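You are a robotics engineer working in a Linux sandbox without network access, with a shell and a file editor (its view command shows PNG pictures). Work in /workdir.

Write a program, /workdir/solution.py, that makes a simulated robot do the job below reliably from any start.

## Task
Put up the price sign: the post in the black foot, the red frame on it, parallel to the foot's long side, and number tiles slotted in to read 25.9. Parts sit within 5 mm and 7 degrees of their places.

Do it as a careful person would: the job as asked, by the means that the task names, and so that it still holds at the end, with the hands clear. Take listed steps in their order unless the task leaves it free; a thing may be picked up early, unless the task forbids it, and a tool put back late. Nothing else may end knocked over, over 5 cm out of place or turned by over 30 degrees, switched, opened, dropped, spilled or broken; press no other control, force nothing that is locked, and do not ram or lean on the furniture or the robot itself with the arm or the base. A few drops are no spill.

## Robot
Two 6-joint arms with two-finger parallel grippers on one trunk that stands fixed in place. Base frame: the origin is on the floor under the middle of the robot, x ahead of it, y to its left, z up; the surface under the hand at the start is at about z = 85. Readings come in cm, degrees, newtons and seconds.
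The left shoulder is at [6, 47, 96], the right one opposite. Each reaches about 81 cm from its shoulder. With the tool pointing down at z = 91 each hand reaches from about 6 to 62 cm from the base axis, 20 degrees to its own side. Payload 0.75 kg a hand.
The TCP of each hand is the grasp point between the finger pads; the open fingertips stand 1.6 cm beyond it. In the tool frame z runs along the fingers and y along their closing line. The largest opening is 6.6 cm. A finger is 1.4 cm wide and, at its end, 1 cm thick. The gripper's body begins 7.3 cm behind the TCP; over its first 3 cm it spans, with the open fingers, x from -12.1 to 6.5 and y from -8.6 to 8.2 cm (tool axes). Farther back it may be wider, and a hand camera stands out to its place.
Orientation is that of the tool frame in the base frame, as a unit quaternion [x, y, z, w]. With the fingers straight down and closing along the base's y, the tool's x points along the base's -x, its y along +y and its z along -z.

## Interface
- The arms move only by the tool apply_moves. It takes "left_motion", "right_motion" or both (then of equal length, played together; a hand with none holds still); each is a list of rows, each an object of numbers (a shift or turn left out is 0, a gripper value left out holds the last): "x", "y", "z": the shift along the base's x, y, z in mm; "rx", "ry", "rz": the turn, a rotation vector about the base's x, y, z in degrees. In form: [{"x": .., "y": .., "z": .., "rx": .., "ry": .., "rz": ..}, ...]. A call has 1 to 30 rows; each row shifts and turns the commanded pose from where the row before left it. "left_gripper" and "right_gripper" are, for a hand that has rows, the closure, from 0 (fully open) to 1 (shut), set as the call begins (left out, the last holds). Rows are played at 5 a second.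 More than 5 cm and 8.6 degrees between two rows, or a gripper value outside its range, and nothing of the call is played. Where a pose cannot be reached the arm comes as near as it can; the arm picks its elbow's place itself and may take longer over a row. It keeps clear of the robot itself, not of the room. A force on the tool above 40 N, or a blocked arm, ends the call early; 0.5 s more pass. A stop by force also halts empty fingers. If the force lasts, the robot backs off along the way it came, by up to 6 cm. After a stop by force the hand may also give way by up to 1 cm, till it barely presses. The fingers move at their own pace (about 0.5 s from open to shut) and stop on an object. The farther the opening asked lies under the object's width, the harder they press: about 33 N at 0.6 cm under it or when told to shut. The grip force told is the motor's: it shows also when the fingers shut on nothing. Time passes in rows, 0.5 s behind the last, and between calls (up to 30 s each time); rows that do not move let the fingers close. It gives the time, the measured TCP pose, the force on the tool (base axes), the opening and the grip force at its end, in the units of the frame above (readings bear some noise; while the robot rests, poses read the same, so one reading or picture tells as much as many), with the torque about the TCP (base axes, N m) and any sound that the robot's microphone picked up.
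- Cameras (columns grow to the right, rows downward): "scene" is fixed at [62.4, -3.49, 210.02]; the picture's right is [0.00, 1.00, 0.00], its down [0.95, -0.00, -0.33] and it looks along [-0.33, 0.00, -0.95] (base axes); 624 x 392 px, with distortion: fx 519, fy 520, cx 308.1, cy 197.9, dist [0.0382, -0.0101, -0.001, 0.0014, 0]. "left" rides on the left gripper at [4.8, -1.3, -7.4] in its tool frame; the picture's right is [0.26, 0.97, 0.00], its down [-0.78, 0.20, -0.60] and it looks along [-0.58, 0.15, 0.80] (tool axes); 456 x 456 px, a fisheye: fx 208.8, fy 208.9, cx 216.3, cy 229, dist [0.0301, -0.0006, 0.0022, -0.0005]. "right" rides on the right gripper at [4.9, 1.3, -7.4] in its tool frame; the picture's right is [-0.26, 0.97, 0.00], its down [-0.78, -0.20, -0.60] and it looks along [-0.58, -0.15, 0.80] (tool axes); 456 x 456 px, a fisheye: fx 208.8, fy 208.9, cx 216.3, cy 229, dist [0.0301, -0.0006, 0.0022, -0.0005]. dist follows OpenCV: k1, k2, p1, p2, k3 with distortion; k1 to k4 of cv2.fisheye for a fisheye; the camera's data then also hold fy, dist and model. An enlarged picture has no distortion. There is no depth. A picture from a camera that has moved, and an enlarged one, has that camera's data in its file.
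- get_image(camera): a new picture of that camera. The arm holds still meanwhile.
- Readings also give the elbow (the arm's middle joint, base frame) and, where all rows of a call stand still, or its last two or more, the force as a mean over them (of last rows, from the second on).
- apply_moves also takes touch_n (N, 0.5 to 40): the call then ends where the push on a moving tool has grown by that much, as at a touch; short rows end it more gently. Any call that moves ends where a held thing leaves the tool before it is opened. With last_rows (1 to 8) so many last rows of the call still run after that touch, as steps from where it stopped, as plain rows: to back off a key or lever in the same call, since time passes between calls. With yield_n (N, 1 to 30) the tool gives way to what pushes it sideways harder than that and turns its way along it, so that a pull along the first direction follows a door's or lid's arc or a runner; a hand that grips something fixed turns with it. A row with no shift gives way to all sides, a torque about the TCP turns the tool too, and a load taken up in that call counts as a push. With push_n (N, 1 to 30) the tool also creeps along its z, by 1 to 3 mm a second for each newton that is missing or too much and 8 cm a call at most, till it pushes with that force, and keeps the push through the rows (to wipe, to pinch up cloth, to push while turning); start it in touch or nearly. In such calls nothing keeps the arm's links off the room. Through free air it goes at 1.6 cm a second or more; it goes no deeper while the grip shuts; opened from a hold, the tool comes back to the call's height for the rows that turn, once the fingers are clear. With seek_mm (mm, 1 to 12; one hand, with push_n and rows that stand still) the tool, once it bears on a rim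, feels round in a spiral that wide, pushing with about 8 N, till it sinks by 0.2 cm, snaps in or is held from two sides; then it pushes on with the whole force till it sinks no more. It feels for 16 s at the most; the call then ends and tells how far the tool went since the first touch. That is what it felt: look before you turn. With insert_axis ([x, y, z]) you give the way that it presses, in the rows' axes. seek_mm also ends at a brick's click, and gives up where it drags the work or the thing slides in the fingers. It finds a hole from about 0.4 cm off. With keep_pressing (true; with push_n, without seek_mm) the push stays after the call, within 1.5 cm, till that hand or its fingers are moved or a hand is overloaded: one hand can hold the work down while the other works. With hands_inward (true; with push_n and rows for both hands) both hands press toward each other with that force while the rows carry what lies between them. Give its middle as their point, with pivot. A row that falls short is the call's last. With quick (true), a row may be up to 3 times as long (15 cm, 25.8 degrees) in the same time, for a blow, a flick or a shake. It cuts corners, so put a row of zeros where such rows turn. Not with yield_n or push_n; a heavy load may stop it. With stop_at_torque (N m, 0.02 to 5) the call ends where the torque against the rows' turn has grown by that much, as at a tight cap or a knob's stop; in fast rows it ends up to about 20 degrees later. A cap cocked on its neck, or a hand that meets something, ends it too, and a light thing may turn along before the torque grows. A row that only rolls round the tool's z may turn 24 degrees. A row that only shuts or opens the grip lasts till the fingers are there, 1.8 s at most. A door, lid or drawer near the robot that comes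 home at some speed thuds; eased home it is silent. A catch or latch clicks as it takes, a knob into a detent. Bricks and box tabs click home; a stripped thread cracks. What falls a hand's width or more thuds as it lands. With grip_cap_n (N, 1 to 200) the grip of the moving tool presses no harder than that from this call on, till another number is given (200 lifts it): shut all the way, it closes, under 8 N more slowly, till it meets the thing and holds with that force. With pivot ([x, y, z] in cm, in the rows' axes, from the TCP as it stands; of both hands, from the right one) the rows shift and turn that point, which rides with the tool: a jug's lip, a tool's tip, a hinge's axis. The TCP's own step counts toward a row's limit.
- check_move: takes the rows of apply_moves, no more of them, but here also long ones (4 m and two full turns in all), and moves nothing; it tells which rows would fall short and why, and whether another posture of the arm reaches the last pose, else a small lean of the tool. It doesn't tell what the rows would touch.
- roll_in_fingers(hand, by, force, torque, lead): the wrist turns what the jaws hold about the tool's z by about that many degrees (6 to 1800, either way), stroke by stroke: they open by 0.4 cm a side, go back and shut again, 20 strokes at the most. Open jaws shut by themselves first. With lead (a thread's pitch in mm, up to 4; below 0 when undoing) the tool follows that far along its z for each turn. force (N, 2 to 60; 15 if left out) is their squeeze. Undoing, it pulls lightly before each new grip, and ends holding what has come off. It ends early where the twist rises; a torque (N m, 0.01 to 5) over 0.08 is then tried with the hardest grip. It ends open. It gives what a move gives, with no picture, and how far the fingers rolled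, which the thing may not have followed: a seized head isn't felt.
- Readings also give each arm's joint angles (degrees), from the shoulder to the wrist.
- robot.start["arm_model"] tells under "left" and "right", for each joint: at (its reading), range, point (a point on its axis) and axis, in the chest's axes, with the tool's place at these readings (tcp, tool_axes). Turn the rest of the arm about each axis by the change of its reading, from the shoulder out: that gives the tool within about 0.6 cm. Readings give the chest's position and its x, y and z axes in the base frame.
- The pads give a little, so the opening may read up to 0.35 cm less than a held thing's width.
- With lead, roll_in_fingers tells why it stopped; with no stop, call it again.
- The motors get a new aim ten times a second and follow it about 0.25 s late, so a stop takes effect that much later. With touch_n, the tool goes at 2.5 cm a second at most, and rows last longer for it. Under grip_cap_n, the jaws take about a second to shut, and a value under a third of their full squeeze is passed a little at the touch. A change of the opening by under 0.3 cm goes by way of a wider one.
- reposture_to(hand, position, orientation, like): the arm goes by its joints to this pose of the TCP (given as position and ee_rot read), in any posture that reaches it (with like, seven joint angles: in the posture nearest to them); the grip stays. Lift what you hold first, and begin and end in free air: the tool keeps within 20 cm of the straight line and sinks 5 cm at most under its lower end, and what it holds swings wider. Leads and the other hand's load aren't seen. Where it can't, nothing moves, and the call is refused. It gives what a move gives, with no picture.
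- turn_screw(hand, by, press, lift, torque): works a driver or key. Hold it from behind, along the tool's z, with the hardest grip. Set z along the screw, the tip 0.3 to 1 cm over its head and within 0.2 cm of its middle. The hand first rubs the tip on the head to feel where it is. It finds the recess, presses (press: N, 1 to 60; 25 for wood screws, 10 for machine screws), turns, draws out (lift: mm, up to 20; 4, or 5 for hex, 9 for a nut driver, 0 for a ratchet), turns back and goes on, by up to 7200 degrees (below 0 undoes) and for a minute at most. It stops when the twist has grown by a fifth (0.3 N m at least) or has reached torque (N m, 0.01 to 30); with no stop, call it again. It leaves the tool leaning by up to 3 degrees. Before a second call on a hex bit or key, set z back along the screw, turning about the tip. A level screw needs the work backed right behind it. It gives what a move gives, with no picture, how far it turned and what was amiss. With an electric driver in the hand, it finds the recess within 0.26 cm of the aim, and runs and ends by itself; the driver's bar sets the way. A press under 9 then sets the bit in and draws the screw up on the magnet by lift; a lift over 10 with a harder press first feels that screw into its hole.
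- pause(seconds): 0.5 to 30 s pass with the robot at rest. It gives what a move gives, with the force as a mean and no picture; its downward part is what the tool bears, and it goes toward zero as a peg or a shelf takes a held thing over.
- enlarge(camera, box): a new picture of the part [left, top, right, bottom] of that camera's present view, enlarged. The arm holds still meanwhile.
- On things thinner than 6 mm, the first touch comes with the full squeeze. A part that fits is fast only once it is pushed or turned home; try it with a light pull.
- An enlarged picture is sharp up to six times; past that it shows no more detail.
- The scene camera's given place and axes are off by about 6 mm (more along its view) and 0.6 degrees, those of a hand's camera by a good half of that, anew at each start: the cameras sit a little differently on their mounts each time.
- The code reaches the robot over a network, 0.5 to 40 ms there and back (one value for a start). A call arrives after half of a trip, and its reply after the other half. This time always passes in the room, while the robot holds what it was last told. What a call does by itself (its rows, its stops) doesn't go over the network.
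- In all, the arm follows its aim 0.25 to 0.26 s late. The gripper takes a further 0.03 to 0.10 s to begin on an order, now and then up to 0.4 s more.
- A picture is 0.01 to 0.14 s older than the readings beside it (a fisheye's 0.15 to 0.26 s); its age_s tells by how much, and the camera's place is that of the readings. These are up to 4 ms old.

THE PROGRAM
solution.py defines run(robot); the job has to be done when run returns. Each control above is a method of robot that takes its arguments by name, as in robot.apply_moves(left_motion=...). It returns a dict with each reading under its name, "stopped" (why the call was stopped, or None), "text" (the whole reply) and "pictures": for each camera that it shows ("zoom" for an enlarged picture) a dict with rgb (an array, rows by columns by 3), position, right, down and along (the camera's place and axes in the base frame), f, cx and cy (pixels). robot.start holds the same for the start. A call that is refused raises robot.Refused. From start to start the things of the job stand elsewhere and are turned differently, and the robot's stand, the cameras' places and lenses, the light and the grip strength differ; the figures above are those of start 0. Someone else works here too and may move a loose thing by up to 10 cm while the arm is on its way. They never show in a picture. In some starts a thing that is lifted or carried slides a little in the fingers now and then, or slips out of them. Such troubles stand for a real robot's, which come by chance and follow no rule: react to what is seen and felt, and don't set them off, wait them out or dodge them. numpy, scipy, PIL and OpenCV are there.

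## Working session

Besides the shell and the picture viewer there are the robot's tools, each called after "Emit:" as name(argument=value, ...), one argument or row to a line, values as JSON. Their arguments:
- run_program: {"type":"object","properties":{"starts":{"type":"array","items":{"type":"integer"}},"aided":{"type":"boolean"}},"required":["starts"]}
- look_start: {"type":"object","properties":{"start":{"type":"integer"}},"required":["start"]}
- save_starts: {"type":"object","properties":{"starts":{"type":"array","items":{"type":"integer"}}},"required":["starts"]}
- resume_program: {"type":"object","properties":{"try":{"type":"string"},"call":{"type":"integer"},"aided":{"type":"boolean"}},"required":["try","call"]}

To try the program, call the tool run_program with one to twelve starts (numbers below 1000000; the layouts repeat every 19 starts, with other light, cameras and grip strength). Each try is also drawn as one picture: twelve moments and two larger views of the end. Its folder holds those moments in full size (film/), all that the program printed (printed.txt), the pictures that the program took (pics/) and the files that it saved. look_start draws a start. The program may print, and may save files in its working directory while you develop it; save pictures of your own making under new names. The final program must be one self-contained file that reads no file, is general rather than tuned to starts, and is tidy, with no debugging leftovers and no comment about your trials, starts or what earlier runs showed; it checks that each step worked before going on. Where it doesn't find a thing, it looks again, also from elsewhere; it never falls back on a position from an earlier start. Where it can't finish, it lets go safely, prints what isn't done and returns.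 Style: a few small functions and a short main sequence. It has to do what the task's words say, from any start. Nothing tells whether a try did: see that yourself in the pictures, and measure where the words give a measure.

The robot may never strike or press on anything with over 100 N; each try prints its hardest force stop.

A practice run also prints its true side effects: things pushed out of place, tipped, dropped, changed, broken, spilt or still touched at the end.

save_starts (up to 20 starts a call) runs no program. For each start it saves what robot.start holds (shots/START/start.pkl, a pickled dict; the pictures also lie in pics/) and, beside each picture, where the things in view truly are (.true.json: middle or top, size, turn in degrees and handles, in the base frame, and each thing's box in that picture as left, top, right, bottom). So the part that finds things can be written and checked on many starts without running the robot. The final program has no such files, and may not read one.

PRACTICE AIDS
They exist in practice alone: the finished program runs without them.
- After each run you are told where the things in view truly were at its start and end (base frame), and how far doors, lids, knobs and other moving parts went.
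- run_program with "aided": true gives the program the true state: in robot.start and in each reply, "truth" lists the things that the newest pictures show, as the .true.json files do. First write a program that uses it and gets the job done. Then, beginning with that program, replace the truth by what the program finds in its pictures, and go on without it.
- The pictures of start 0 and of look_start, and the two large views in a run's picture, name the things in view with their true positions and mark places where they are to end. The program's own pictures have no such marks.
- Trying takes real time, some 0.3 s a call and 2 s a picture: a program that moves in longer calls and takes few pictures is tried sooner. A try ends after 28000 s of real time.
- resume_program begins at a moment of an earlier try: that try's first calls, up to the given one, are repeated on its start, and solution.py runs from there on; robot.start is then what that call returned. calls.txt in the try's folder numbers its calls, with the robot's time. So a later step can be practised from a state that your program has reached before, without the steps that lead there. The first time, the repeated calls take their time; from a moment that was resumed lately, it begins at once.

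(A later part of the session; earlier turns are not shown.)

```bash
cd /workdir; cat src/a_geometry.py src/b_parts.py src/c_vision.py
```

```text
"""Put up the price sign: the post in the foot, the frame on the post, then the tiles that read 25.9.

The parts are found by fitting their shapes to the edges in the pictures. One hand carries a part while the other
hand's camera watches it over its seat; every step is checked by a look and taken again if it did not work.
"""
import contextlib
import itertools

import cv2
import numpy as np
from scipy.linalg import block_diag
from scipy.spatial import ConvexHull
from scipy.spatial.transform import Rotation


# ---------------------------------------------------------------- poses (4 x 4 matrices, cm and degrees)

def shift(x=0.0, y=0.0, z=0.0):
    pose = np.eye(4)
    pose[:3, 3] = x, y, z
    return pose


def turn(x=0.0, y=0.0, z=0.0):
    """The pose of a rotation vector."""
    pose = np.eye(4)
    pose[:3, :3] = cv2.Rodrigues(np.radians([x, y, z]))[0]
    return pose


def from_vector(vector):
    return shift(*vector[:3]) @ turn(*vector[3:])


def to_vector(pose):
    return np.r_[pose[:3, 3], Rotation.from_matrix(pose[:3, :3]).as_rotvec(degrees=True)]


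def inverse(pose):
    return np.linalg.inv(pose)


def apply(pose, points):
    return np.asarray(points, float) @ pose[:3, :3].T + pose[:3, 3]


def wrap(angle):
    return (angle + 180.0) % 360.0 - 180.0


def bearing(vector):
    return np.degrees(np.arctan2(vector[1], vector[0]))


def yaw_of(pose):
    return bearing(pose[:3, 0])


def unit(vectors):
    return vectors / (np.linalg.norm(vectors, axis=-1, keepdims=True) + 1e-12)


# ---------------------------------------------------------------- shapes

class Shape:
    """A union of convex solids, with its faces' planes and with points along its edges.

    colour is the way in which the logarithm of its red, green and blue differs from what lies round it.
    The rough solids take up room and hide things, but their edges are not looked for.
    """

    def __init__(self, solids, colour, rough=(), creases=True):
        self.colour, self.creases = np.array(colour, float), creases
        self.solids = [np.array(corners, float) for corners in [*solids, *rough]]
        self.corners = np.vstack(self.solids)
        self.planes = np.tile([0.0, 0.0, 1.0, -1e3], (len(self.solids), 12, 1))
        samples, first = [], 0
        for index, corners in enumerate(self.solids):
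            planes = ConvexHull(corners).equations
            planes = planes[np.unique(planes.round(4) + 0.0, axis=0, return_index=True)[1]]
            self.planes[index, :len(planes)] = planes
            on = np.abs(corners @ planes[:, :3].T + planes[:, 3]) < 1e-3
            for a, b in itertools.combinations(range(len(corners)), 2):
                length = np.linalg.norm(corners[a] - corners[b])
                if index < len(solids) and (on[a] & on[b]).sum() >= 2 and length > 0.05:
                    count = int(np.ceil(length / 0.15))
                    samples += [(first + a, first + b, (k + 0.5) / count) for k in range(count)]
            first += len(corners)
        self.a, self.b, self.share = (np.array(column) for column in zip(*samples))
        span = self.corners[self.b] - self.corners[self.a]
        self.points = self.corners[self.a] + self.share[:, None] * span
        self.tangents = unit(span)


def block(x, y, z, bevel=(0, 0, 0, 0), rise=0.0):
    """A box over the ranges x, y, z; over the last rise its four sides lean in by bevel."""
    corners = list(itertools.product(x, y, (z[0], z[1] - rise)))
    if rise:
        corners += itertools.product((x[0] + bevel[0], x[1] - bevel[1]), (y[0] + bevel[2], y[1] - bevel[3]), [z[1]])
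    return corners


def socket(x, y, inner, outer, z, mouth, rise):
    """Four walls round a hole at x, y (half sizes inner and outer) that widens by mouth over the last rise."""
    rings = [(inner, z[0]), (outer, z[0]), (inner, z[1] - rise), (np.add(inner, mouth), z[1]), (outer, z[1])]
    signs = [(1, 1), (-1, 1), (-1, -1), (1, -1), (1, 1)]
    return [[(x + sx * half[0], y + sy * half[1], height) for half, height in rings for sx, sy in signs[k:k + 2]]
            for k in range(4)]


class Body:
    """A shape (or a bare frame of reference) that rides on its parent; home, if set, is its likeliest pose."""

    def __init__(self, name, shape=None, parent=None, pose=None, home=None):
        self.name, self.shape, self.parent, self.home = name, shape, parent, home
        self.pose = np.eye(4) if pose is None else pose

    @property
    def world(self):
        return self.pose if self.parent is None else self.parent.world @ self.pose

    @property
    def root(self):
        return self if self.parent is None else self.parent.root

    def ride_on(self, parent):
        self.pose = self.world if parent is None else inverse(parent.world) @ self.world
        self.parent = parent

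    def rides_on(self, bodies):
        return self in bodies or (self.parent is not None and self.parent.rides_on(bodies))


def poses_of(bodies):
    return {body: (body.parent, body.pose, body.home) for body in bodies}


def restore(poses):
    for body, state in poses.items():
        body.parent, body.pose, body.home = state


def corners_of(bodies, margin=0.0):
    corners = np.vstack([apply(body.world, body.shape.corners) for body in bodies])
    return around(corners, margin)


def around(points, margin):
    return (np.atleast_2d(points)[:, None] + margin * np.vstack([np.eye(3), -np.eye(3)])).reshape(-1, 3)


# ---------------------------------------------------------------- the parts (origin under the middle, front towards -y)

BENCH = 85.0
RED, YELLOW, DARK, PLAIN = (1, -1, 0), (0, 1, -1), (-1 / 3, -1 / 3, -1 / 3), (0, 0, 0)
SLOTS = (-3.3, 1.11, 6.21)
POCKETS = [(x, y) for y in (-2.8, 2.8) for x in (-4.3, 1.9, 8.1)]
POST_POCKET = (-9.9, 0.0)


def frame_solids():
    """The bar, the back, and the ribs and front lips between the slots."""
    solids = [block((-8.8, 8.8), (-1.19, 1.19), (0, 3)),
              block((-8.8, 8.8), (0.235, 0.6), (3, 7.7), (0, 0, 0.19, 0), 0.3)]
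    ribs, lips = ([-8.8, *(x + end * half for x in SLOTS for end in (-1, 1)), 8.8] for half in (2.04, 1.74))
    for k in range(4):
        solids.append(block(ribs[2 * k:2 * k + 2], (-0.235, 0.235), (3, 7.39),
                            (0.13 * (k > 0), 0.13 * (k < 3), 0, 0), 0.17))
        solids.append(block(lips[2 * k:2 * k + 2], (-0.55, -0.235), (3, 7.39), (0, 0, 0, 0.14), 0.2))
    return solids


def holder_solids():
    """The plate and the pockets of the tiles and of the post."""
    pockets = [(x, y, 2.5, 0.76) for x, y in POCKETS] + [(*POST_POCKET, 1.38, 1.38)]
    return [block((-11.85, 11.85), (-4.6, 4.6), (0.12, 0.6))] + [
        block((x - a, x + a), (y - b, y + b), (0.6, 2.4)) for x, y, a, b in pockets]


def finger_solid(start, end):
    """The stretch of a finger between two distances from its tip; its pad lies at y = 0."""
    return [(side * x, y, 1.6 - d) for d in (start, end) for side in (-1, 1)
            for x, y in ((0.5 + 0.302 * d, 0.072 * d), (0.475 + 0.194 * d, 0.09 + 0.46 * d))]


FOOT = Shape([block((-6.43, 6.43), (-4.93, 4.93), (0.8, 1.15)),
              *socket(0, 0, (0.88, 0.88), (1.355, 1.355), (1.15, 3.8), 0.475, 0.48)], DARK,
             rough=[block((-6.43, 6.43), (-4.93, 4.93), (0, 0.8))])
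POST = Shape([block((-0.8, 0.8), (-0.8, 0.8), (0, 11), (0.15,) * 4, 0.15)], PLAIN)
FRAME = Shape(frame_solids(), RED)
TILE = Shape([block((-2, 2), (-0.2, 0.2), (0, 6.6))], YELLOW)
HOLDER = Shape(holder_solids(), PLAIN)
FINGER = Shape([finger_solid(0, 4)], DARK, creases=False,
               rough=[finger_solid(4, 6), block((-3.2, 3.2), (0.4, 2.5), (-7.3, -4.4))])
PALM = Shape([block((-12.1, 3.5), (-8.6, 8.6), (-12, -7.3)), block((3, 6.8), (-3.6, 3.6), (-11, -6.4)),
              block((-4.5, 4.5), (-4.5, 4.5), (-24, -12))], DARK)
LYING = {FRAME: shift(0, 1.5, 1.19) @ turn(x=90),  # how the parts rest on the bench once they have fallen over
         POST: shift(-5.5, 0, 0.8) @ turn(z=90) @ turn(x=90)}


def lies(part):
    return part.world[2, 2] < 0.7


def gap_between(one, other):
    """About how far two bodies are apart (below 0 where they overlap)."""
    gap = np.inf
    for a, b in ((one, other), (other, one)):
        points = apply(inverse(b.world) @ a.world, np.vstack([a.shape.corners, a.shape.points[::3]]))
        outside = np.maximum(b.shape.corners.min(axis=0) - points, points - b.shape.corners.max(axis=0)).max(axis=1)
        near = points[outside < outside.min() + 4]
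        if outside.min() > 6:
            return outside.min()
        planes = b.shape.planes
        gap = min(gap, (planes[..., :3] @ near.T + planes[..., 3:]).max(axis=1).min())
    return gap


# ---------------------------------------------------------------- fitting shapes to pictures

class Picture:
    """A picture with its lens; camera is the Body whose axes are the picture's right, down and along."""

    def __init__(self, data, camera):
        self.data, self.camera = data, camera
        self.rgb = np.asarray(data["rgb"])
        self.size = np.array(self.rgb.shape[1::-1])
        self.focal = np.array([data["f"], data.get("fy", data["f"])])
        self.centre = np.array([data["cx"], data["cy"]])

    def project(self, points):
        """Pixels of points that are given in the camera's axes."""
        model, k = self.data.get("model"), self.data.get("dist")
        if model == "fisheye":
            angle = np.arctan2(np.hypot(points[:, 0], points[:, 1]), points[:, 2])
            flat = unit(points[:, :2]) * (angle * np.polyval([*k[::-1], 1], angle ** 2))[:, None]
        else:
            flat = points[:, :2] / np.maximum(points[:, 2:], 1e-3)
            if model == "radial":
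                r2 = np.minimum((flat ** 2).sum(axis=1, keepdims=True), 2.0)
                skew = np.array([k[3], k[2]])
                flat = flat * (np.polyval([k[4], k[1], k[0], 1], r2) + 2 * (flat @ skew)[:, None]) + r2 * skew
        return flat * self.focal + self.centre

    def pixels(self, world_points):
        return self.project(apply(inverse(self.camera.world), np.atleast_2d(world_points)))

    def shows(self, pixels, margin=2):
        inside = ((pixels > margin) & (pixels < self.size - 1 - margin)).all(axis=1)
        if self.data.get("model") == "fisheye":
            inside &= np.linalg.norm(pixels - self.centre, axis=1) < 1.08 * self.focal[0] - margin
        return inside

    def shades(self, pixels, blur=0.0):
        """The logarithm of the colour at an array (rows, columns, 2) of pixels."""
        image = self.rgb.astype(np.float32)
        image = cv2.GaussianBlur(image, (0, 0), blur) if blur > 0.5 else image
        pixels = pixels.astype(np.float32)
        return np.log(8 + cv2.remap(image, pixels[..., 0], pixels[..., 1], cv2.INTER_LINEAR,
                                    borderMode=cv2.BORDER_REPLICATE))


def cast(camera, bodies, rays):
    """Distance, body number (-1 for none) and face normal where rays from the camera first hit."""
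    depth, which, normal = np.full(len(rays), np.inf), np.full(len(rays), -1), np.zeros((len(rays), 3))
    for number, body in enumerate(bodies):
        seen_from = inverse(body.world) @ camera.world
        eye, local = seen_from[:3, 3], rays @ seen_from[:3, :3].T
        for corners, planes in zip(body.shape.solids, body.shape.planes):
            middle = corners.mean(axis=0)
            near = np.flatnonzero(((middle - eye) ** 2).sum() - (local @ (middle - eye)) ** 2
                                  < ((corners - middle) ** 2).sum(axis=1).max())
            slope = local[near] @ planes[:, :3].T + 1e-12
            reach = -(planes[:, :3] @ eye + planes[:, 3]) / slope
            entries = np.where(slope < 0, reach, -np.inf)
            entry = entries.max(axis=1)
            hit = (entry > 0) & (entry < np.where(slope > 0, reach, np.inf).min(axis=1)) & (entry < depth[near])
            depth[near[hit]], which[near[hit]] = entry[hit], number
            normal[near[hit]] = planes[entries[hit].argmax(axis=1), :3]
    return depth, which, normal


class Edges:
    """The edge points of some bodies that a picture should show, given all bodies that may hide them."""

    def __init__(self, picture, bodies, hiding):
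        self.picture, self.bodies = picture, bodies
        view = inverse(picture.camera.world)
        parts = [self.candidates(number, view @ body.world) for number, body in enumerate(bodies)]
        owner, index, points, tangents = (np.concatenate(column) for column in zip(*parts))
        across = unit(np.cross(points, tangents))
        distance = np.linalg.norm(points, axis=1)
        rays = np.vstack([unit(points) + across * pixels / picture.focal[0] for pixels in (0, -0.7, 0.7, -4.2, 4.2)])
        everything = bodies + [body for body in hiding if body not in bodies]
        depth, which, normal = (np.array(np.split(column, 5))
                                for column in cast(picture.camera, everything, unit(rays)))
        crease = (normal[1] * normal[2]).sum(axis=1) < 0.95
        gap = np.abs(np.minimum(depth[1], 1e3) - np.minimum(depth[2], 1e3)) > 0.5
        inner = (crease | gap) & np.array([body.shape.creases for body in bodies])[owner]
        crowded = ((which[3:] != owner) & (depth[3:] < distance - 1)).any(axis=0)  # by a nearer body's outline
        keep = ((depth[0] > distance - 0.03) & ((which[1] == owner) | (which[2] == owner))
                & ((which[1] != which[2]) | inner) & ~crowded)
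        colours = np.array([body.shape.colour for body in everything] + [np.zeros(3)])
        self.owner, self.index = owner[keep], index[keep]
        self.contrast = (colours[which[2]] - colours[which[1]])[keep]
        self.outline = (which[1] != which[2])[keep]
        points, tangents, across = points[keep], tangents[keep], across[keep]
        self.start = picture.project(points)
        self.along = unit(picture.project(points + 0.01 * tangents) - self.start)
        self.normal = self.along[:, ::-1] * [-1, 1]
        self.normal *= np.sign(((picture.project(points + 0.01 * across) - self.start) * self.normal)
                               .sum(axis=1, keepdims=True))

    def candidates(self, number, pose):
        """A body's edge points within the picture, thinned to about one in six pixels of each edge."""
        shape = self.bodies[number].shape
        points = apply(pose, shape.points)
        pixels = self.picture.project(points)
        index = np.flatnonzero(self.picture.shows(pixels) & (points[:, 2] > 1))
        cell = (pixels[index] // 6) @ [1, 200] + 4e4 * (shape.a[index] * 1e3 + shape.b[index])
        index = index[np.unique(cell, return_index=True)[1]]
        return np.full(len(index), number), index, points[index], shape.tangents[index] @ pose[:3, :3].T

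    def offsets(self):
        """How far the edges have moved along their normals since they were sampled, in pixels."""
        view, points = inverse(self.picture.camera.world), np.zeros((len(self.owner), 3))
        for number, body in enumerate(self.bodies):
            own = self.owner == number
            points[own] = apply(view @ body.world, body.shape.points[self.index[own]])
        return ((self.picture.project(points) - self.start) * self.normal).sum(axis=1)

    def evidence(self, step):
        """For each point, how much the picture looks like its edge at the offsets step * STEPS, 0 to 1."""
        if not len(self.owner):
            return np.zeros((0, len(STEPS)))
        reach = step * np.arange(STEPS[0] - 2, STEPS[-1] + 3)
        line = self.start[:, None] + reach[:, None] * self.normal[:, None]
        shades = np.mean([self.picture.shades(line + k * self.along[:, None], 0.6 * step) for k in (-2, 0, 2)], axis=0)
        change = (shades[:, 4:] + shades[:, 3:-1] - shades[:, 1:-3] - shades[:, :-4]) / 2
        known = np.abs(self.contrast).sum(axis=1) > 0
        signed = np.maximum((change * self.contrast[:, None]).sum(axis=2), 0)
        plain = np.linalg.norm(change, axis=2) * np.where(self.outline | (step < 1), 1.0, 0.3)[:, None]
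        strength = np.where(known[:, None], signed, plain)
        visible = self.picture.shows(line[:, 2:-2].reshape(-1, 2), step).reshape(strength.shape)
        return visible * strength / (strength + 0.25)


STEPS = np.arange(-16, 17)


def nearest_peaks(evidence, expected, width):
    """The place (in steps) and strength of each row's best peak near its expected place."""
    inner = evidence[:, 1:-1]
    peak = (inner > evidence[:, :-2]) & (inner >= evidence[:, 2:])
    best = 1 + (peak * inner ** 2 * np.exp(-0.5 * ((STEPS[1:-1] - expected[:, None]) / width) ** 2)).argmax(axis=1)
    rows = np.arange(len(best))
    before, top, after = (evidence[rows, best + k] for k in (-1, 0, 1))
    fraction = np.clip(0.5 * (after - before) / (2 * top - before - after + 1e-9), -0.5, 0.5)
    return STEPS[best] + fraction, top * peak[rows, best - 1]


def best_guess(evidence, slopes, trials=3000):
    """The change (in units of the priors) that lays most edges on evidence, by narrowing random search."""
    random, centre = np.random.default_rng(0), np.zeros(slopes.shape[1])
    rows = random.permutation(len(slopes))[:400]
    table = np.pad(evidence[rows] ** 2, ((0, 0), (1, 1)))
    for spread in (1.3, 0.5, 0.2):
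        guesses = np.vstack([centre, centre + spread * random.normal(size=(trials, len(centre)))])
        columns = np.clip(np.rint(guesses @ slopes[rows].T).astype(int) - STEPS[0] + 1, 0, table.shape[1] - 1)
        score = table[np.arange(len(rows)), columns].mean(axis=1) - 0.002 * (guesses ** 2).sum(axis=1)
        centre = guesses[score.argmax()]
    return centre


def fit(pictures, bodies, free, hiding=(), search=True, scatter=None):
    """Move the free bodies till the edges of the given bodies lie on those in the pictures.

    free maps a body to the uncertainty of its pose in its own axes: a covariance, or six spreads (0 for what is fixed).
    With scatter (a random generator) the fit starts from anywhere within that uncertainty.
    """
    anchors = {body: body.pose if body.home is None else body.home for body in free}
    basis = block_diag(*(np.linalg.cholesky(d) if np.ndim(d) == 2 else np.diag(d) for d in free.values()))
    basis = basis[:, basis.any(axis=0)]

    def place(state):
        for body, part in zip(free, (basis @ state).reshape(-1, 6)):
            body.pose = anchors[body] @ from_vector(part)

    size = basis.shape[1]
    state = np.linalg.pinv(basis) @ np.concatenate([to_vector(inverse(anchors[body]) @ body.pose) for body in free])
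    state, step = state + (scatter.normal(size=size) if scatter else 0), None
    place(state)
    for level in range(6):
        edges = [Edges(picture, bodies, hiding) for picture in pictures]
        slopes = []
        for nudge in 0.01 * np.eye(size):
            place(state + nudge)
            slopes.append(np.concatenate([edge.offsets() for edge in edges]) / 0.01)
        slopes = np.array(slopes).T
        moving = np.linalg.norm(slopes, axis=1) > 1e-3
        if moving.sum() < 10:
            break
        slopes = slopes[moving]
        last = step is not None and step <= 0.5
        if step is None:
            step = np.clip(np.linalg.norm(slopes, axis=1).mean() / 5, 0.5, 9) if search else 1.5
        else:
            step = max(step / 2.5, 0.5)
        evidence, slopes = np.vstack([edge.evidence(step) for edge in edges])[moving], slopes / step
        change = best_guess(evidence, slopes) if search and level == 0 else np.zeros(size)
        for width in (3.0, 2.5, 2.0, 2.0):
            expected = slopes @ change
            found, strength = nearest_peaks(evidence, expected, width)
            weight = 0.5 * strength ** 2 / (1 + ((found - expected) / (0.6 * width)) ** 2) ** 2
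            change = np.linalg.solve((slopes.T * weight) @ slopes + np.eye(size),
                                     (slopes.T * weight) @ found - state)
        state = state + change
        place(state)
        if last:
            break
    place(state)


def agreement(pictures, bodies, hiding=(), inner=False):
    """The share of the bodies' outlines (and inner edges) that the pictures show where they are thought to be."""
    hits = []
    for picture in pictures:
        edges = Edges(picture, bodies, hiding)
        step = max(0.6, 0.04 * picture.focal[0] / np.linalg.norm((bodies[0].world - picture.camera.world)[:3, 3]))
        found, strength = nearest_peaks(edges.evidence(step), np.zeros(len(edges.owner)), 3.0)
        hits += list(((np.abs(found) < 2.5) & (strength > 0.2))[edges.outline | inner])
    return sum(hits) / max(len(hits), 20)


def best_fit(pictures, bodies, free, hiding, tries=6, landmarks=()):
    """Fit from one start after another till the pictures agree well; keep the best and tell its agreement.

    The second start is where the landmarks, if there are any, put the free bodies.
    """
    start, found, random = poses_of(free), [], np.random.default_rng(0)
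    for attempt in range(tries):
        restore(start)
        if attempt == 1 and landmarks:
            fit(pictures, landmarks, free, hiding)
        fit(pictures, bodies, free, hiding, search=attempt > bool(landmarks), scatter=random if attempt > 1 else None)
        found.append((np.mean([agreement(pictures, bodies, hiding, inner) for inner in (False, True)]), poses_of(free)))
        if found[-1][0] > 0.93:
            break
    keep_best(found)
    return agreement(pictures, bodies, hiding)


def keep_best(found):
    """Of pairs of an agreement and poses, take up the poses with the best agreement, and tell it."""
    share, poses = max(found, key=lambda pair: pair[0])
    restore(poses)
    return share
```

```bash
cd /workdir; cat src/d_arm.py src/e_find.py
```

```text
# ---------------------------------------------------------------- the arms

UPPER_ARM, FOREARM, WRIST_TO_TCP, FULL_OPENING = 30.58, 30.0, 20.0, 6.6
LIMITS = np.array([[-170, -80, 18, -171, 5, -171], [170, 79, 160, 171, 121, 171]])
FRICTION = np.array([0.3, 0.65, 0.4, 0.2, 0.25, 0.3])  # degrees by which friction holds each joint back
ERRORS = np.array([1.2, 0.6, 0.6, 3.5, 2, 2.5] + [0.7, 0.7, 0.3] + [0.2, 0.2, 0.3, 0.4, 0.4, 0.4])  # joints, base, tool
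SCATTER = np.array([0.3, 0.3, 0.3, 0.6, 0.6, 0.6])  # what those errors leave unexplained
EASE = (1, 0.8, 0.6, 0.42, 0.28, 0.17, 0.09, 0.04, 0.01, 0, 0)
TRAVEL_HEIGHT = 107.5


class Trouble(Exception):
    """A step did not work."""


def tool(heading, tilt):
    """Fingers down, raised by tilt towards the heading; the camera is on the side that they point away from."""
    return turn(z=heading) @ turn(y=180 - tilt)


def forward(joints):
    """The tool's pose from the shoulder, for swing, lean and elbow, then the wrist's roll, bend and spin."""
    swing, lean, elbow, roll, bend, spin = joints
    return (turn(z=swing) @ turn(y=lean) @ shift(z=UPPER_ARM) @ turn(y=elbow) @ shift(z=FOREARM)
            @ turn(z=roll) @ turn(y=bend) @ turn(z=spin) @ shift(z=WRIST_TO_TCP))


def wrist_of(poses):
    return poses[..., :3, 3] - WRIST_TO_TCP * poses[..., :3, 2]


def backward(poses, least_elbow=0.0):
    """The joint angles for one or many tool poses from the shoulder; the arm points at what is too far for it."""
    x, y, z = wrist_of(poses).T
    cosine = (x * x + y * y + z * z - UPPER_ARM ** 2 - FOREARM ** 2) / (2 * UPPER_ARM * FOREARM)
    elbow = np.arccos(np.clip(cosine, -1, np.cos(np.radians(least_elbow))))
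    lean = np.arctan2(np.hypot(x, y), z) - np.arctan2(FOREARM * np.sin(elbow), UPPER_ARM + FOREARM * np.cos(elbow))
    swing = np.arctan2(y, x)
    m = Rotation.from_euler("ZY", np.stack([swing, lean + elbow], -1)).inv().as_matrix() @ poses[..., :3, :3]
    return np.degrees(np.stack([swing, lean, elbow, np.arctan2(m[..., 1, 2], m[..., 0, 2]),
                                np.arccos(np.clip(m[..., 2, 2], -1, 1)), np.arctan2(m[..., 2, 1], -m[..., 2, 0])], -1))


def finger_poses(opening):
    return [shift(x=0.3) @ turn(z=angle) @ shift(y=max(opening, 0.0) / 2) for angle in (0, 180)]


def misfit(pose, goal):
    """How far a pose is from a goal, in cm; height counts less, and a degree as 0.05 cm."""
    return np.linalg.norm(np.r_[(pose - goal)[:3, 3] * [1, 1, 0.3], 0.05 * to_vector(inverse(goal) @ pose)[3:]])


def camera_pose(data):
    pose = shift(*data["position"])
    pose[:3, :3] = Rotation.from_matrix(np.array([data["right"], data["down"], data["along"]]).T).as_matrix()
    return pose


def zoom_box(picture, points):
    """The box of a whole picture whose enlargement shows the points."""
    local = apply(inverse(picture.camera.world), points)
    flat = np.clip(local[:, :2] / np.maximum(local[:, 2:], 0.1), -1.7, 1.7)
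    half = max(np.ptp(flat, axis=0).max() / 2, picture.size[0] / picture.focal[0] / 12)
    middle = (flat.min(axis=0) + flat.max(axis=0)) / 2
    pixels = picture.project(np.array([[*(middle + half * np.array(signs)), 1]
                                       for signs in itertools.product((-1, 1), (-1, 1))]))
    low = np.clip([pixels[:2, 0].max(), pixels[::2, 1].max()], 0, picture.size - 30)
    high = np.clip([pixels[2:, 0].min(), pixels[1::2, 1].min()], low + 30, picture.size)
    return [int(value) for value in (*low, *high)]


class Camera(Body):
    """A camera whose place, on its parent, can be corrected by fitting."""

    def __init__(self, robot, name, parent=None):
        super().__init__(name, pose=camera_pose(robot.start["pictures"][name]))
        self.ride_on(parent)
        self.robot, self.first = robot, Picture(robot.start["pictures"][name], self)

    def whole(self):
        return Picture(self.robot.get_image(camera=self.name)["pictures"][self.name], self)

    def zoom(self, points):
        return Picture(self.robot.enlarge(camera=self.name, box=zoom_box(self.first, points))["pictures"]["zoom"], self)


class Arm:
    """An arm that learns the errors of its readings.

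    model is the tool as the joints and the learnt errors give it, hand is the tool as the camera last found it,
    and grip carries what is held.
    """

    def __init__(self, robot, side):
        self.robot, self.side = robot, side
        self.shoulder = shift(6, 47 if side == "left" else -47, 96)
        self.model = Body("model")
        self.hand = Body("hand", PALM, self.model, home=np.eye(4))
        self.grip = Body("grip", None, self.hand)
        self.fingers = [Body("finger", FINGER, self.hand) for _ in range(2)]
        self.bodies, self.held, self.width = [self.hand, *self.fingers], None, 0.0
        self.forget()
        self.read(robot.start)
        self.aims, self.way = self.joints, np.zeros(6)
        self.camera = Camera(robot, side, self.hand)

    def read(self, reply):
        pose = shift(*reply[self.side + "_position"])
        pose[:3, :3] = Rotation.from_quat(reply[self.side + "_ee_rot"]).as_matrix()
        self.joints, self.opening = backward(inverse(self.shoulder) @ pose), reply[self.side + "_gripper_width"]
        self.model.pose = self.pose_at(self.joints, self.errors)
        for finger, finger_pose in zip(self.fingers, finger_poses(self.opening)):
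            finger.pose = finger_pose

    def pose_at(self, joints, errors):
        return shift(*errors[6:9]) @ self.shoulder @ forward(joints + errors[:6]) @ from_vector(errors[9:])

    def from_shoulder(self, poses):
        return (inverse(shift(*self.errors[6:9]) @ self.shoulder) @ np.asarray(poses)
                @ inverse(from_vector(self.errors[9:]) @ self.hand.pose))

    def joints_for(self, poses):
        return backward(self.from_shoulder(poses), LIMITS[0, 2] + 4) - self.errors[:6]

    def slopes(self):
        """How the hand moves, in its own axes, with each of the errors."""
        return np.array([to_vector(inverse(self.model.pose) @ self.pose_at(self.joints, self.errors + nudge)) / 0.01
                         for nudge in 0.01 * np.eye(len(ERRORS))]).T

    def doubt(self):
        """The covariance of the hand's pose, in its own axes."""
        slopes = self.slopes()
        return slopes @ self.covariance @ slopes.T + np.diag(SCATTER ** 2)

    def learn(self):
        """Put what the camera has found, if it has looked, down to the errors (a Kalman step)."""
        miss, slopes = to_vector(self.hand.pose), self.slopes()
        if miss.any():
            gain = self.covariance @ slopes.T @ inverse(self.doubt())
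            self.errors = self.errors + gain @ miss
            self.covariance = self.covariance - gain @ slopes @ self.covariance
            self.model.pose, self.hand.pose = self.pose_at(self.joints, self.errors), np.eye(4)

    def forget(self):
        """Take nothing as known about the errors."""
        self.errors, self.covariance, self.hand.pose = np.zeros(len(ERRORS)), np.diag(ERRORS ** 2), np.eye(4)

    def strain(self, poses):
        """0 for hand poses that are easy, 1 at the edge of what the arm does well."""
        span = np.linalg.norm(wrist_of(self.from_shoulder(poses)), axis=-1)
        swing, lean, _, roll, bend, spin = self.joints_for(poses).T
        return np.max([0 * span, (span - 50) / 8.3, (32 - span) / 10, (lean - 60) / 17, (35 - bend) / 20,
                       (bend - 100) / 18.5, (np.abs(roll) - 110) / 55, (np.abs(spin) - 130) / 35,
                       (np.abs(swing) - 75) / 20], axis=0)

    def play(self, path, stride=4.0):
        """Lead the joints' aims along a path and let the arm come to rest."""
        rows = []
        for aims in np.clip(path, *LIMITS):
            start, end = forward(self.aims), forward(aims)
            step = np.r_[(end - start)[:3, 3], to_vector(end @ inverse(start))[3:]]
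            count = int(max(np.linalg.norm(step[:3]) / stride, np.linalg.norm(step[3:]) / 8)) + 1
            row = np.r_[10 * step[:3], step[3:]] / count
            rows += [dict(zip(("x", "y", "z", "rx", "ry", "rz"), row.tolist()))] * count
            self.aims, self.way = aims, np.clip(self.way + wrap(aims - self.aims) / FRICTION, -1, 1)
        rows += [{"x": 0.0}] * 2
        for first in range(0, len(rows), 30):
            if reason := self.send(motion=rows[first:first + 30]):
                raise Trouble(f"the {self.side} arm stopped: {reason}")

    def send(self, **orders):
        """Give the arm its orders; tell why it stopped, if it did."""
        reply = self.robot.apply_moves(**{f"{self.side}_{name}": order for name, order in orders.items()})
        self.read(reply)
        reason = reply["stopped"] or ("out of reach" if "out of reach" in reply["text"] else None)
        if reason:
            self.aims = self.joints
        return reason

    def rest(self):
        """Wait till the arm has stopped creeping."""
        for _ in range(8):
            before = self.model.pose
            self.read(self.robot.pause(seconds=0.5))
            if np.linalg.norm((self.model.pose - before)[:3, 3]) < 0.06:
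                break

    def set_opening(self, opening):
        self.send(motion=[{"x": 0.0}] * 3, gripper=float(np.clip(1 - opening / FULL_OPENING, 0, 1)))

    def grips_well(self):
        """Whether the fingers stand as far apart as the part is wide, less the pads' give."""
        return abs(self.opening - self.width + 0.1) < 0.25

    def raised(self, joints):
        """The joint angles that lift hand and load clear of everything, drawn in as far as the reach asks."""
        corners = apply(inverse(self.hand.world), corners_of(self.bodies + ([self.held] if self.held else [])))
        for _ in range(2):
            pose = self.pose_at(joints, self.errors) @ self.hand.pose
            pose = shift(z=max(0.0, TRAVEL_HEIGHT - apply(pose, corners)[:, 2].min())) @ pose
            wrist = wrist_of(self.from_shoulder(pose))
            excess = max(0.0, np.hypot(*wrist[:2]) - np.sqrt(max(58.5 ** 2 - wrist[2] ** 2, 400)))
            change = wrap(self.joints_for(shift(*(-excess * unit(wrist[:2]))) @ pose) - joints)
            joints = np.clip(joints + change, LIMITS[0] + 2, LIMITS[1] - 2)
        return joints

    def route(self, goal):
        """The joint angles along a way to the goal that leads over everything, with the wrist going straight."""
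        ends = self.raised(self.joints), self.raised(self.joints_for(goal))
        way = np.linspace(*ends, int(np.abs(ends[1] - ends[0]).max() / 5) + 2)
        for joints, wrist in zip(way, np.linspace(*(wrist_of(forward(end)) for end in ends), len(way))):
            joints[:3] = backward(shift(*wrist) @ shift(z=WRIST_TO_TCP))[:3]
        return [*map(self.raised, way), self.joints_for(goal)]

    def travel(self, goal):
        self.learn()
        self.play(self.route(goal), stride=2.0 if self.held else 4.0)

    def lead(self, way):
        """By how much the joints' aims have to lead them once they move the given way."""
        return wrap(self.aims - self.joints) + (way - self.way) * FRICTION

    def come_down(self, goal, rise=1.0, within=0.2, tries=8):
        """Come down on a goal nearby from rise above it, again and again till it is met.

        Each joint takes a run-up the same way, so friction holds it back alike and a miss can be added to its aim.
        """
        path = self.joints_for([shift(z=rise * part) @ goal for part in EASE])
        way = np.where(wrap(path[-1] - path[0]) < 0, -1, 1)
        run_up = [path[0] - part * way * (2 * FRICTION + 0.4) for part in (1, 1, 0.6, 0.3)]
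        lead, gap = self.lead(way), np.inf
        for _ in range(tries):
            self.lift(max(0.0, goal[2, 3] + rise - self.hand.world[2, 3]), stride=1.0)
            self.play(np.vstack([run_up, path]) + lead, stride=2.0)
            if misfit(self.hand.world, goal) < within:
                break
            last, gap = gap, np.linalg.norm((self.hand.world - goal)[:3, 3])
            if (self.hand.world - goal)[2, 3] > 1.5 or gap > max(0.7, 0.7 * last):
                raise Trouble(f"something is in the way of the {self.side} hand")
            lead += 0.8 * wrap(path[-1] - self.joints)

    def follow(self, poses):
        """Lead the hand from where it is through the poses; joints that turn back first take up their friction."""
        path = self.joints_for([self.hand.world, *poses])
        change = wrap(path[:3][-1] - path[0])
        self.play(path + self.lead(np.where(np.abs(change) > 0.1, np.sign(change), self.way)))

    def lift(self, height, stride=0.5):
        """Move the hand straight up, or down."""
        count = int(np.ceil(abs(height) / stride))
        if count:
            self.follow([shift(z=height * (k + 1) / count) @ self.hand.world for k in range(count)])

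    def sink(self, height):
        """Lower the hand till something stops it, about height below, and take the pressure off; tell what is left."""
        floor, lag = self.hand.world[2, 3] - height, 0.0
        while height > -0.6 and lag < 1.8:
            step, start = np.clip(height + 0.1, 0.4, 1.2), height
            self.lift(-step, stride=0.25)
            height = self.hand.world[2, 3] - floor
            lag += step - (start - height)
            if start - height < 0.15 and (lag > 0.8 or height < 0.3):
                break
        self.play([backward(shift(z=max(lag, 0.0)) @ forward(self.aims))])
        return height


# ---------------------------------------------------------------- finding parts on the bench

CELL = 0.4
AREA = np.stack(np.meshgrid(np.arange(10, 80, CELL), np.arange(-60, 55, CELL), indexing="ij"), -1)


def from_above(picture, height):
    """The logarithmic colours of the AREA's cells, for things of that height."""
    pixels = picture.pixels(np.c_[AREA.reshape(-1, 2), np.full(AREA[..., 0].size, BENCH + height)])
    return picture.shades(pixels.reshape(AREA.shape))


def bare_patch(picture, corners):
    """The least and the greatest x and y between which the bench is bare round the parts' corners."""
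    low, high, shades = corners[:, :2].min(axis=0), corners[:, :2].max(axis=0), from_above(picture, 0)
    warmth, light, among = shades[..., 0] - shades[..., 2], shades.sum(axis=2), (AREA > low) & (AREA < high)
    bright = among.all(axis=2) & (light > np.median(light[among.all(axis=2)]))
    covered = np.abs(warmth - np.median(warmth[bright])) > 0.13
    for axis, places in enumerate((AREA[:, 0, 0], AREA[0, :, 1])):
        blocked = places[np.average(covered, axis=1 - axis, weights=among[..., 1 - axis]) > 0.25]
        low[axis] = max(blocked[blocked < low[axis] - 1.5], default=low[axis])
        high[axis] = min(blocked[blocked > high[axis] + 3 * axis], default=high[axis])
    return low, high


def likeness(shades, colour):
    """How much logarithmic colours look red, yellow, grey or black beside those of the bench, 0 to 1."""
    light = shades.sum(axis=-1)
    red, green, blue = np.moveaxis(shades - np.median(shades[light > np.median(light)], axis=0), -1, 0)
    if np.allclose(colour, RED):
        return np.clip((red - green - 0.2) / 0.4, 0, 1)
    if np.allclose(colour, YELLOW):
        return np.clip((2.5 * green - 1.5 * red - blue) / 0.6, 0, 1)
    if np.allclose(colour, PLAIN):
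        return np.clip((blue - red) / 0.3, 0, 1)
    return np.clip((blue - 2 * red - 0.3) / 0.6, 0, 1) * (red - green < 0.2)


def likely_pose(picture, root, bodies, rest, bare):
    """The best place on the bench for root in that resting pose, by its colour and those of the bodies on it."""
    layers = []
    for shape, middle in {FOOT: 1.0, FRAME: 3.5, TILE: 5.0, POST: 1.6}.items():
        corners = np.array([apply(rest @ inverse(root.world) @ body.world, shape.corners)
                            for body in bodies if body.shape is shape])
        if len(corners) and (shape is not POST or root.shape is POST):
            height = min(corners[..., 2].min() + middle, corners[..., 2].max())
            layer = likeness(from_above(picture, height), shape.colour)
            layers.append((cv2.GaussianBlur(layer, (0, 0), 0.8), corners))
    yaws = np.arange(0, 360, 4)
    scores = np.zeros((len(yaws), *AREA.shape[:2]))
    for score, yaw in zip(scores, yaws):
        for layer, corners in layers:
            inside = np.zeros((81, 81), np.uint8)
            for outline in np.rint(apply(turn(z=yaw), corners)[..., 1::-1] / CELL + 40).astype(np.int32):
                cv2.fillConvexPoly(inside, cv2.convexHull(outline), 1)
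            ring = (cv2.distanceTransform(1 - inside, cv2.DIST_L2, 3) < 2 / CELL) & (inside == 0)
            score += cv2.filter2D(layer, -1, inside / inside.sum() - ring / ring.sum())
    if bare:
        scores -= 0.3 * ((AREA < bare[0]) | (AREA > bare[1])).any(axis=2)
    turned, row, column = np.unravel_index(scores.argmax(), scores.shape)
    return shift(*AREA[row, column], BENCH) @ turn(z=yaws[turned]) @ rest


PRICE = "259"
DIGITS = {"2": "00 3c 7e 66 66 66 0e 0c 1c 38 30 70 7e 7e",  # rows of eight dots
          "5": "00 7e 7e 60 60 7e 6e 06 06 66 66 7e 7e 3c",
          "9": "00 3c 7e 66 66 66 76 7e 36 06 66 76 7e 3c"}


def front_patch(picture, body, x, y, z, size):
    """The logarithmic colours on a rectangle of a body's front, as seen from the front."""
    xs, zs = np.meshgrid(np.linspace(*x, size[0]), np.linspace(*z[::-1], size[1]))
    pixels = picture.pixels(apply(body.world, np.c_[xs.ravel(), np.full(xs.size, y), zs.ravel()]))
    return picture.shades(pixels.reshape(*xs.shape, 2))


def resemblance(picture, tile, digit):
    """How well the front of a tile matches a digit, up to 1."""
    dots = np.unpackbits(np.frombuffer(bytes.fromhex(DIGITS[digit]), np.uint8)).reshape(-1, 8)
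    pattern = cv2.resize(dots.astype(np.float32), (25, 42))
    ink = -front_patch(picture, tile, (-1.5, 1.5), -0.2, (1.8, 6.5), (31, 48))[..., :2].mean(axis=2)
    return cv2.matchTemplate(ink, pattern, cv2.TM_CCOEFF_NORMED).max()


def shows_yen(picture, frame):
    """Whether the yellow currency sign is seen at one of the frame's ends."""
    red, green, blue = np.moveaxis(front_patch(picture, frame, (-8.4, 8.4), 0, (3.4, 7.2), (120, 28)), -1, 0)
    yellow = (green - blue > 0.45) & (red - green < 0.45)
    return max(yellow[:, :20].mean(), yellow[:, -20:].mean()) > 0.08
```

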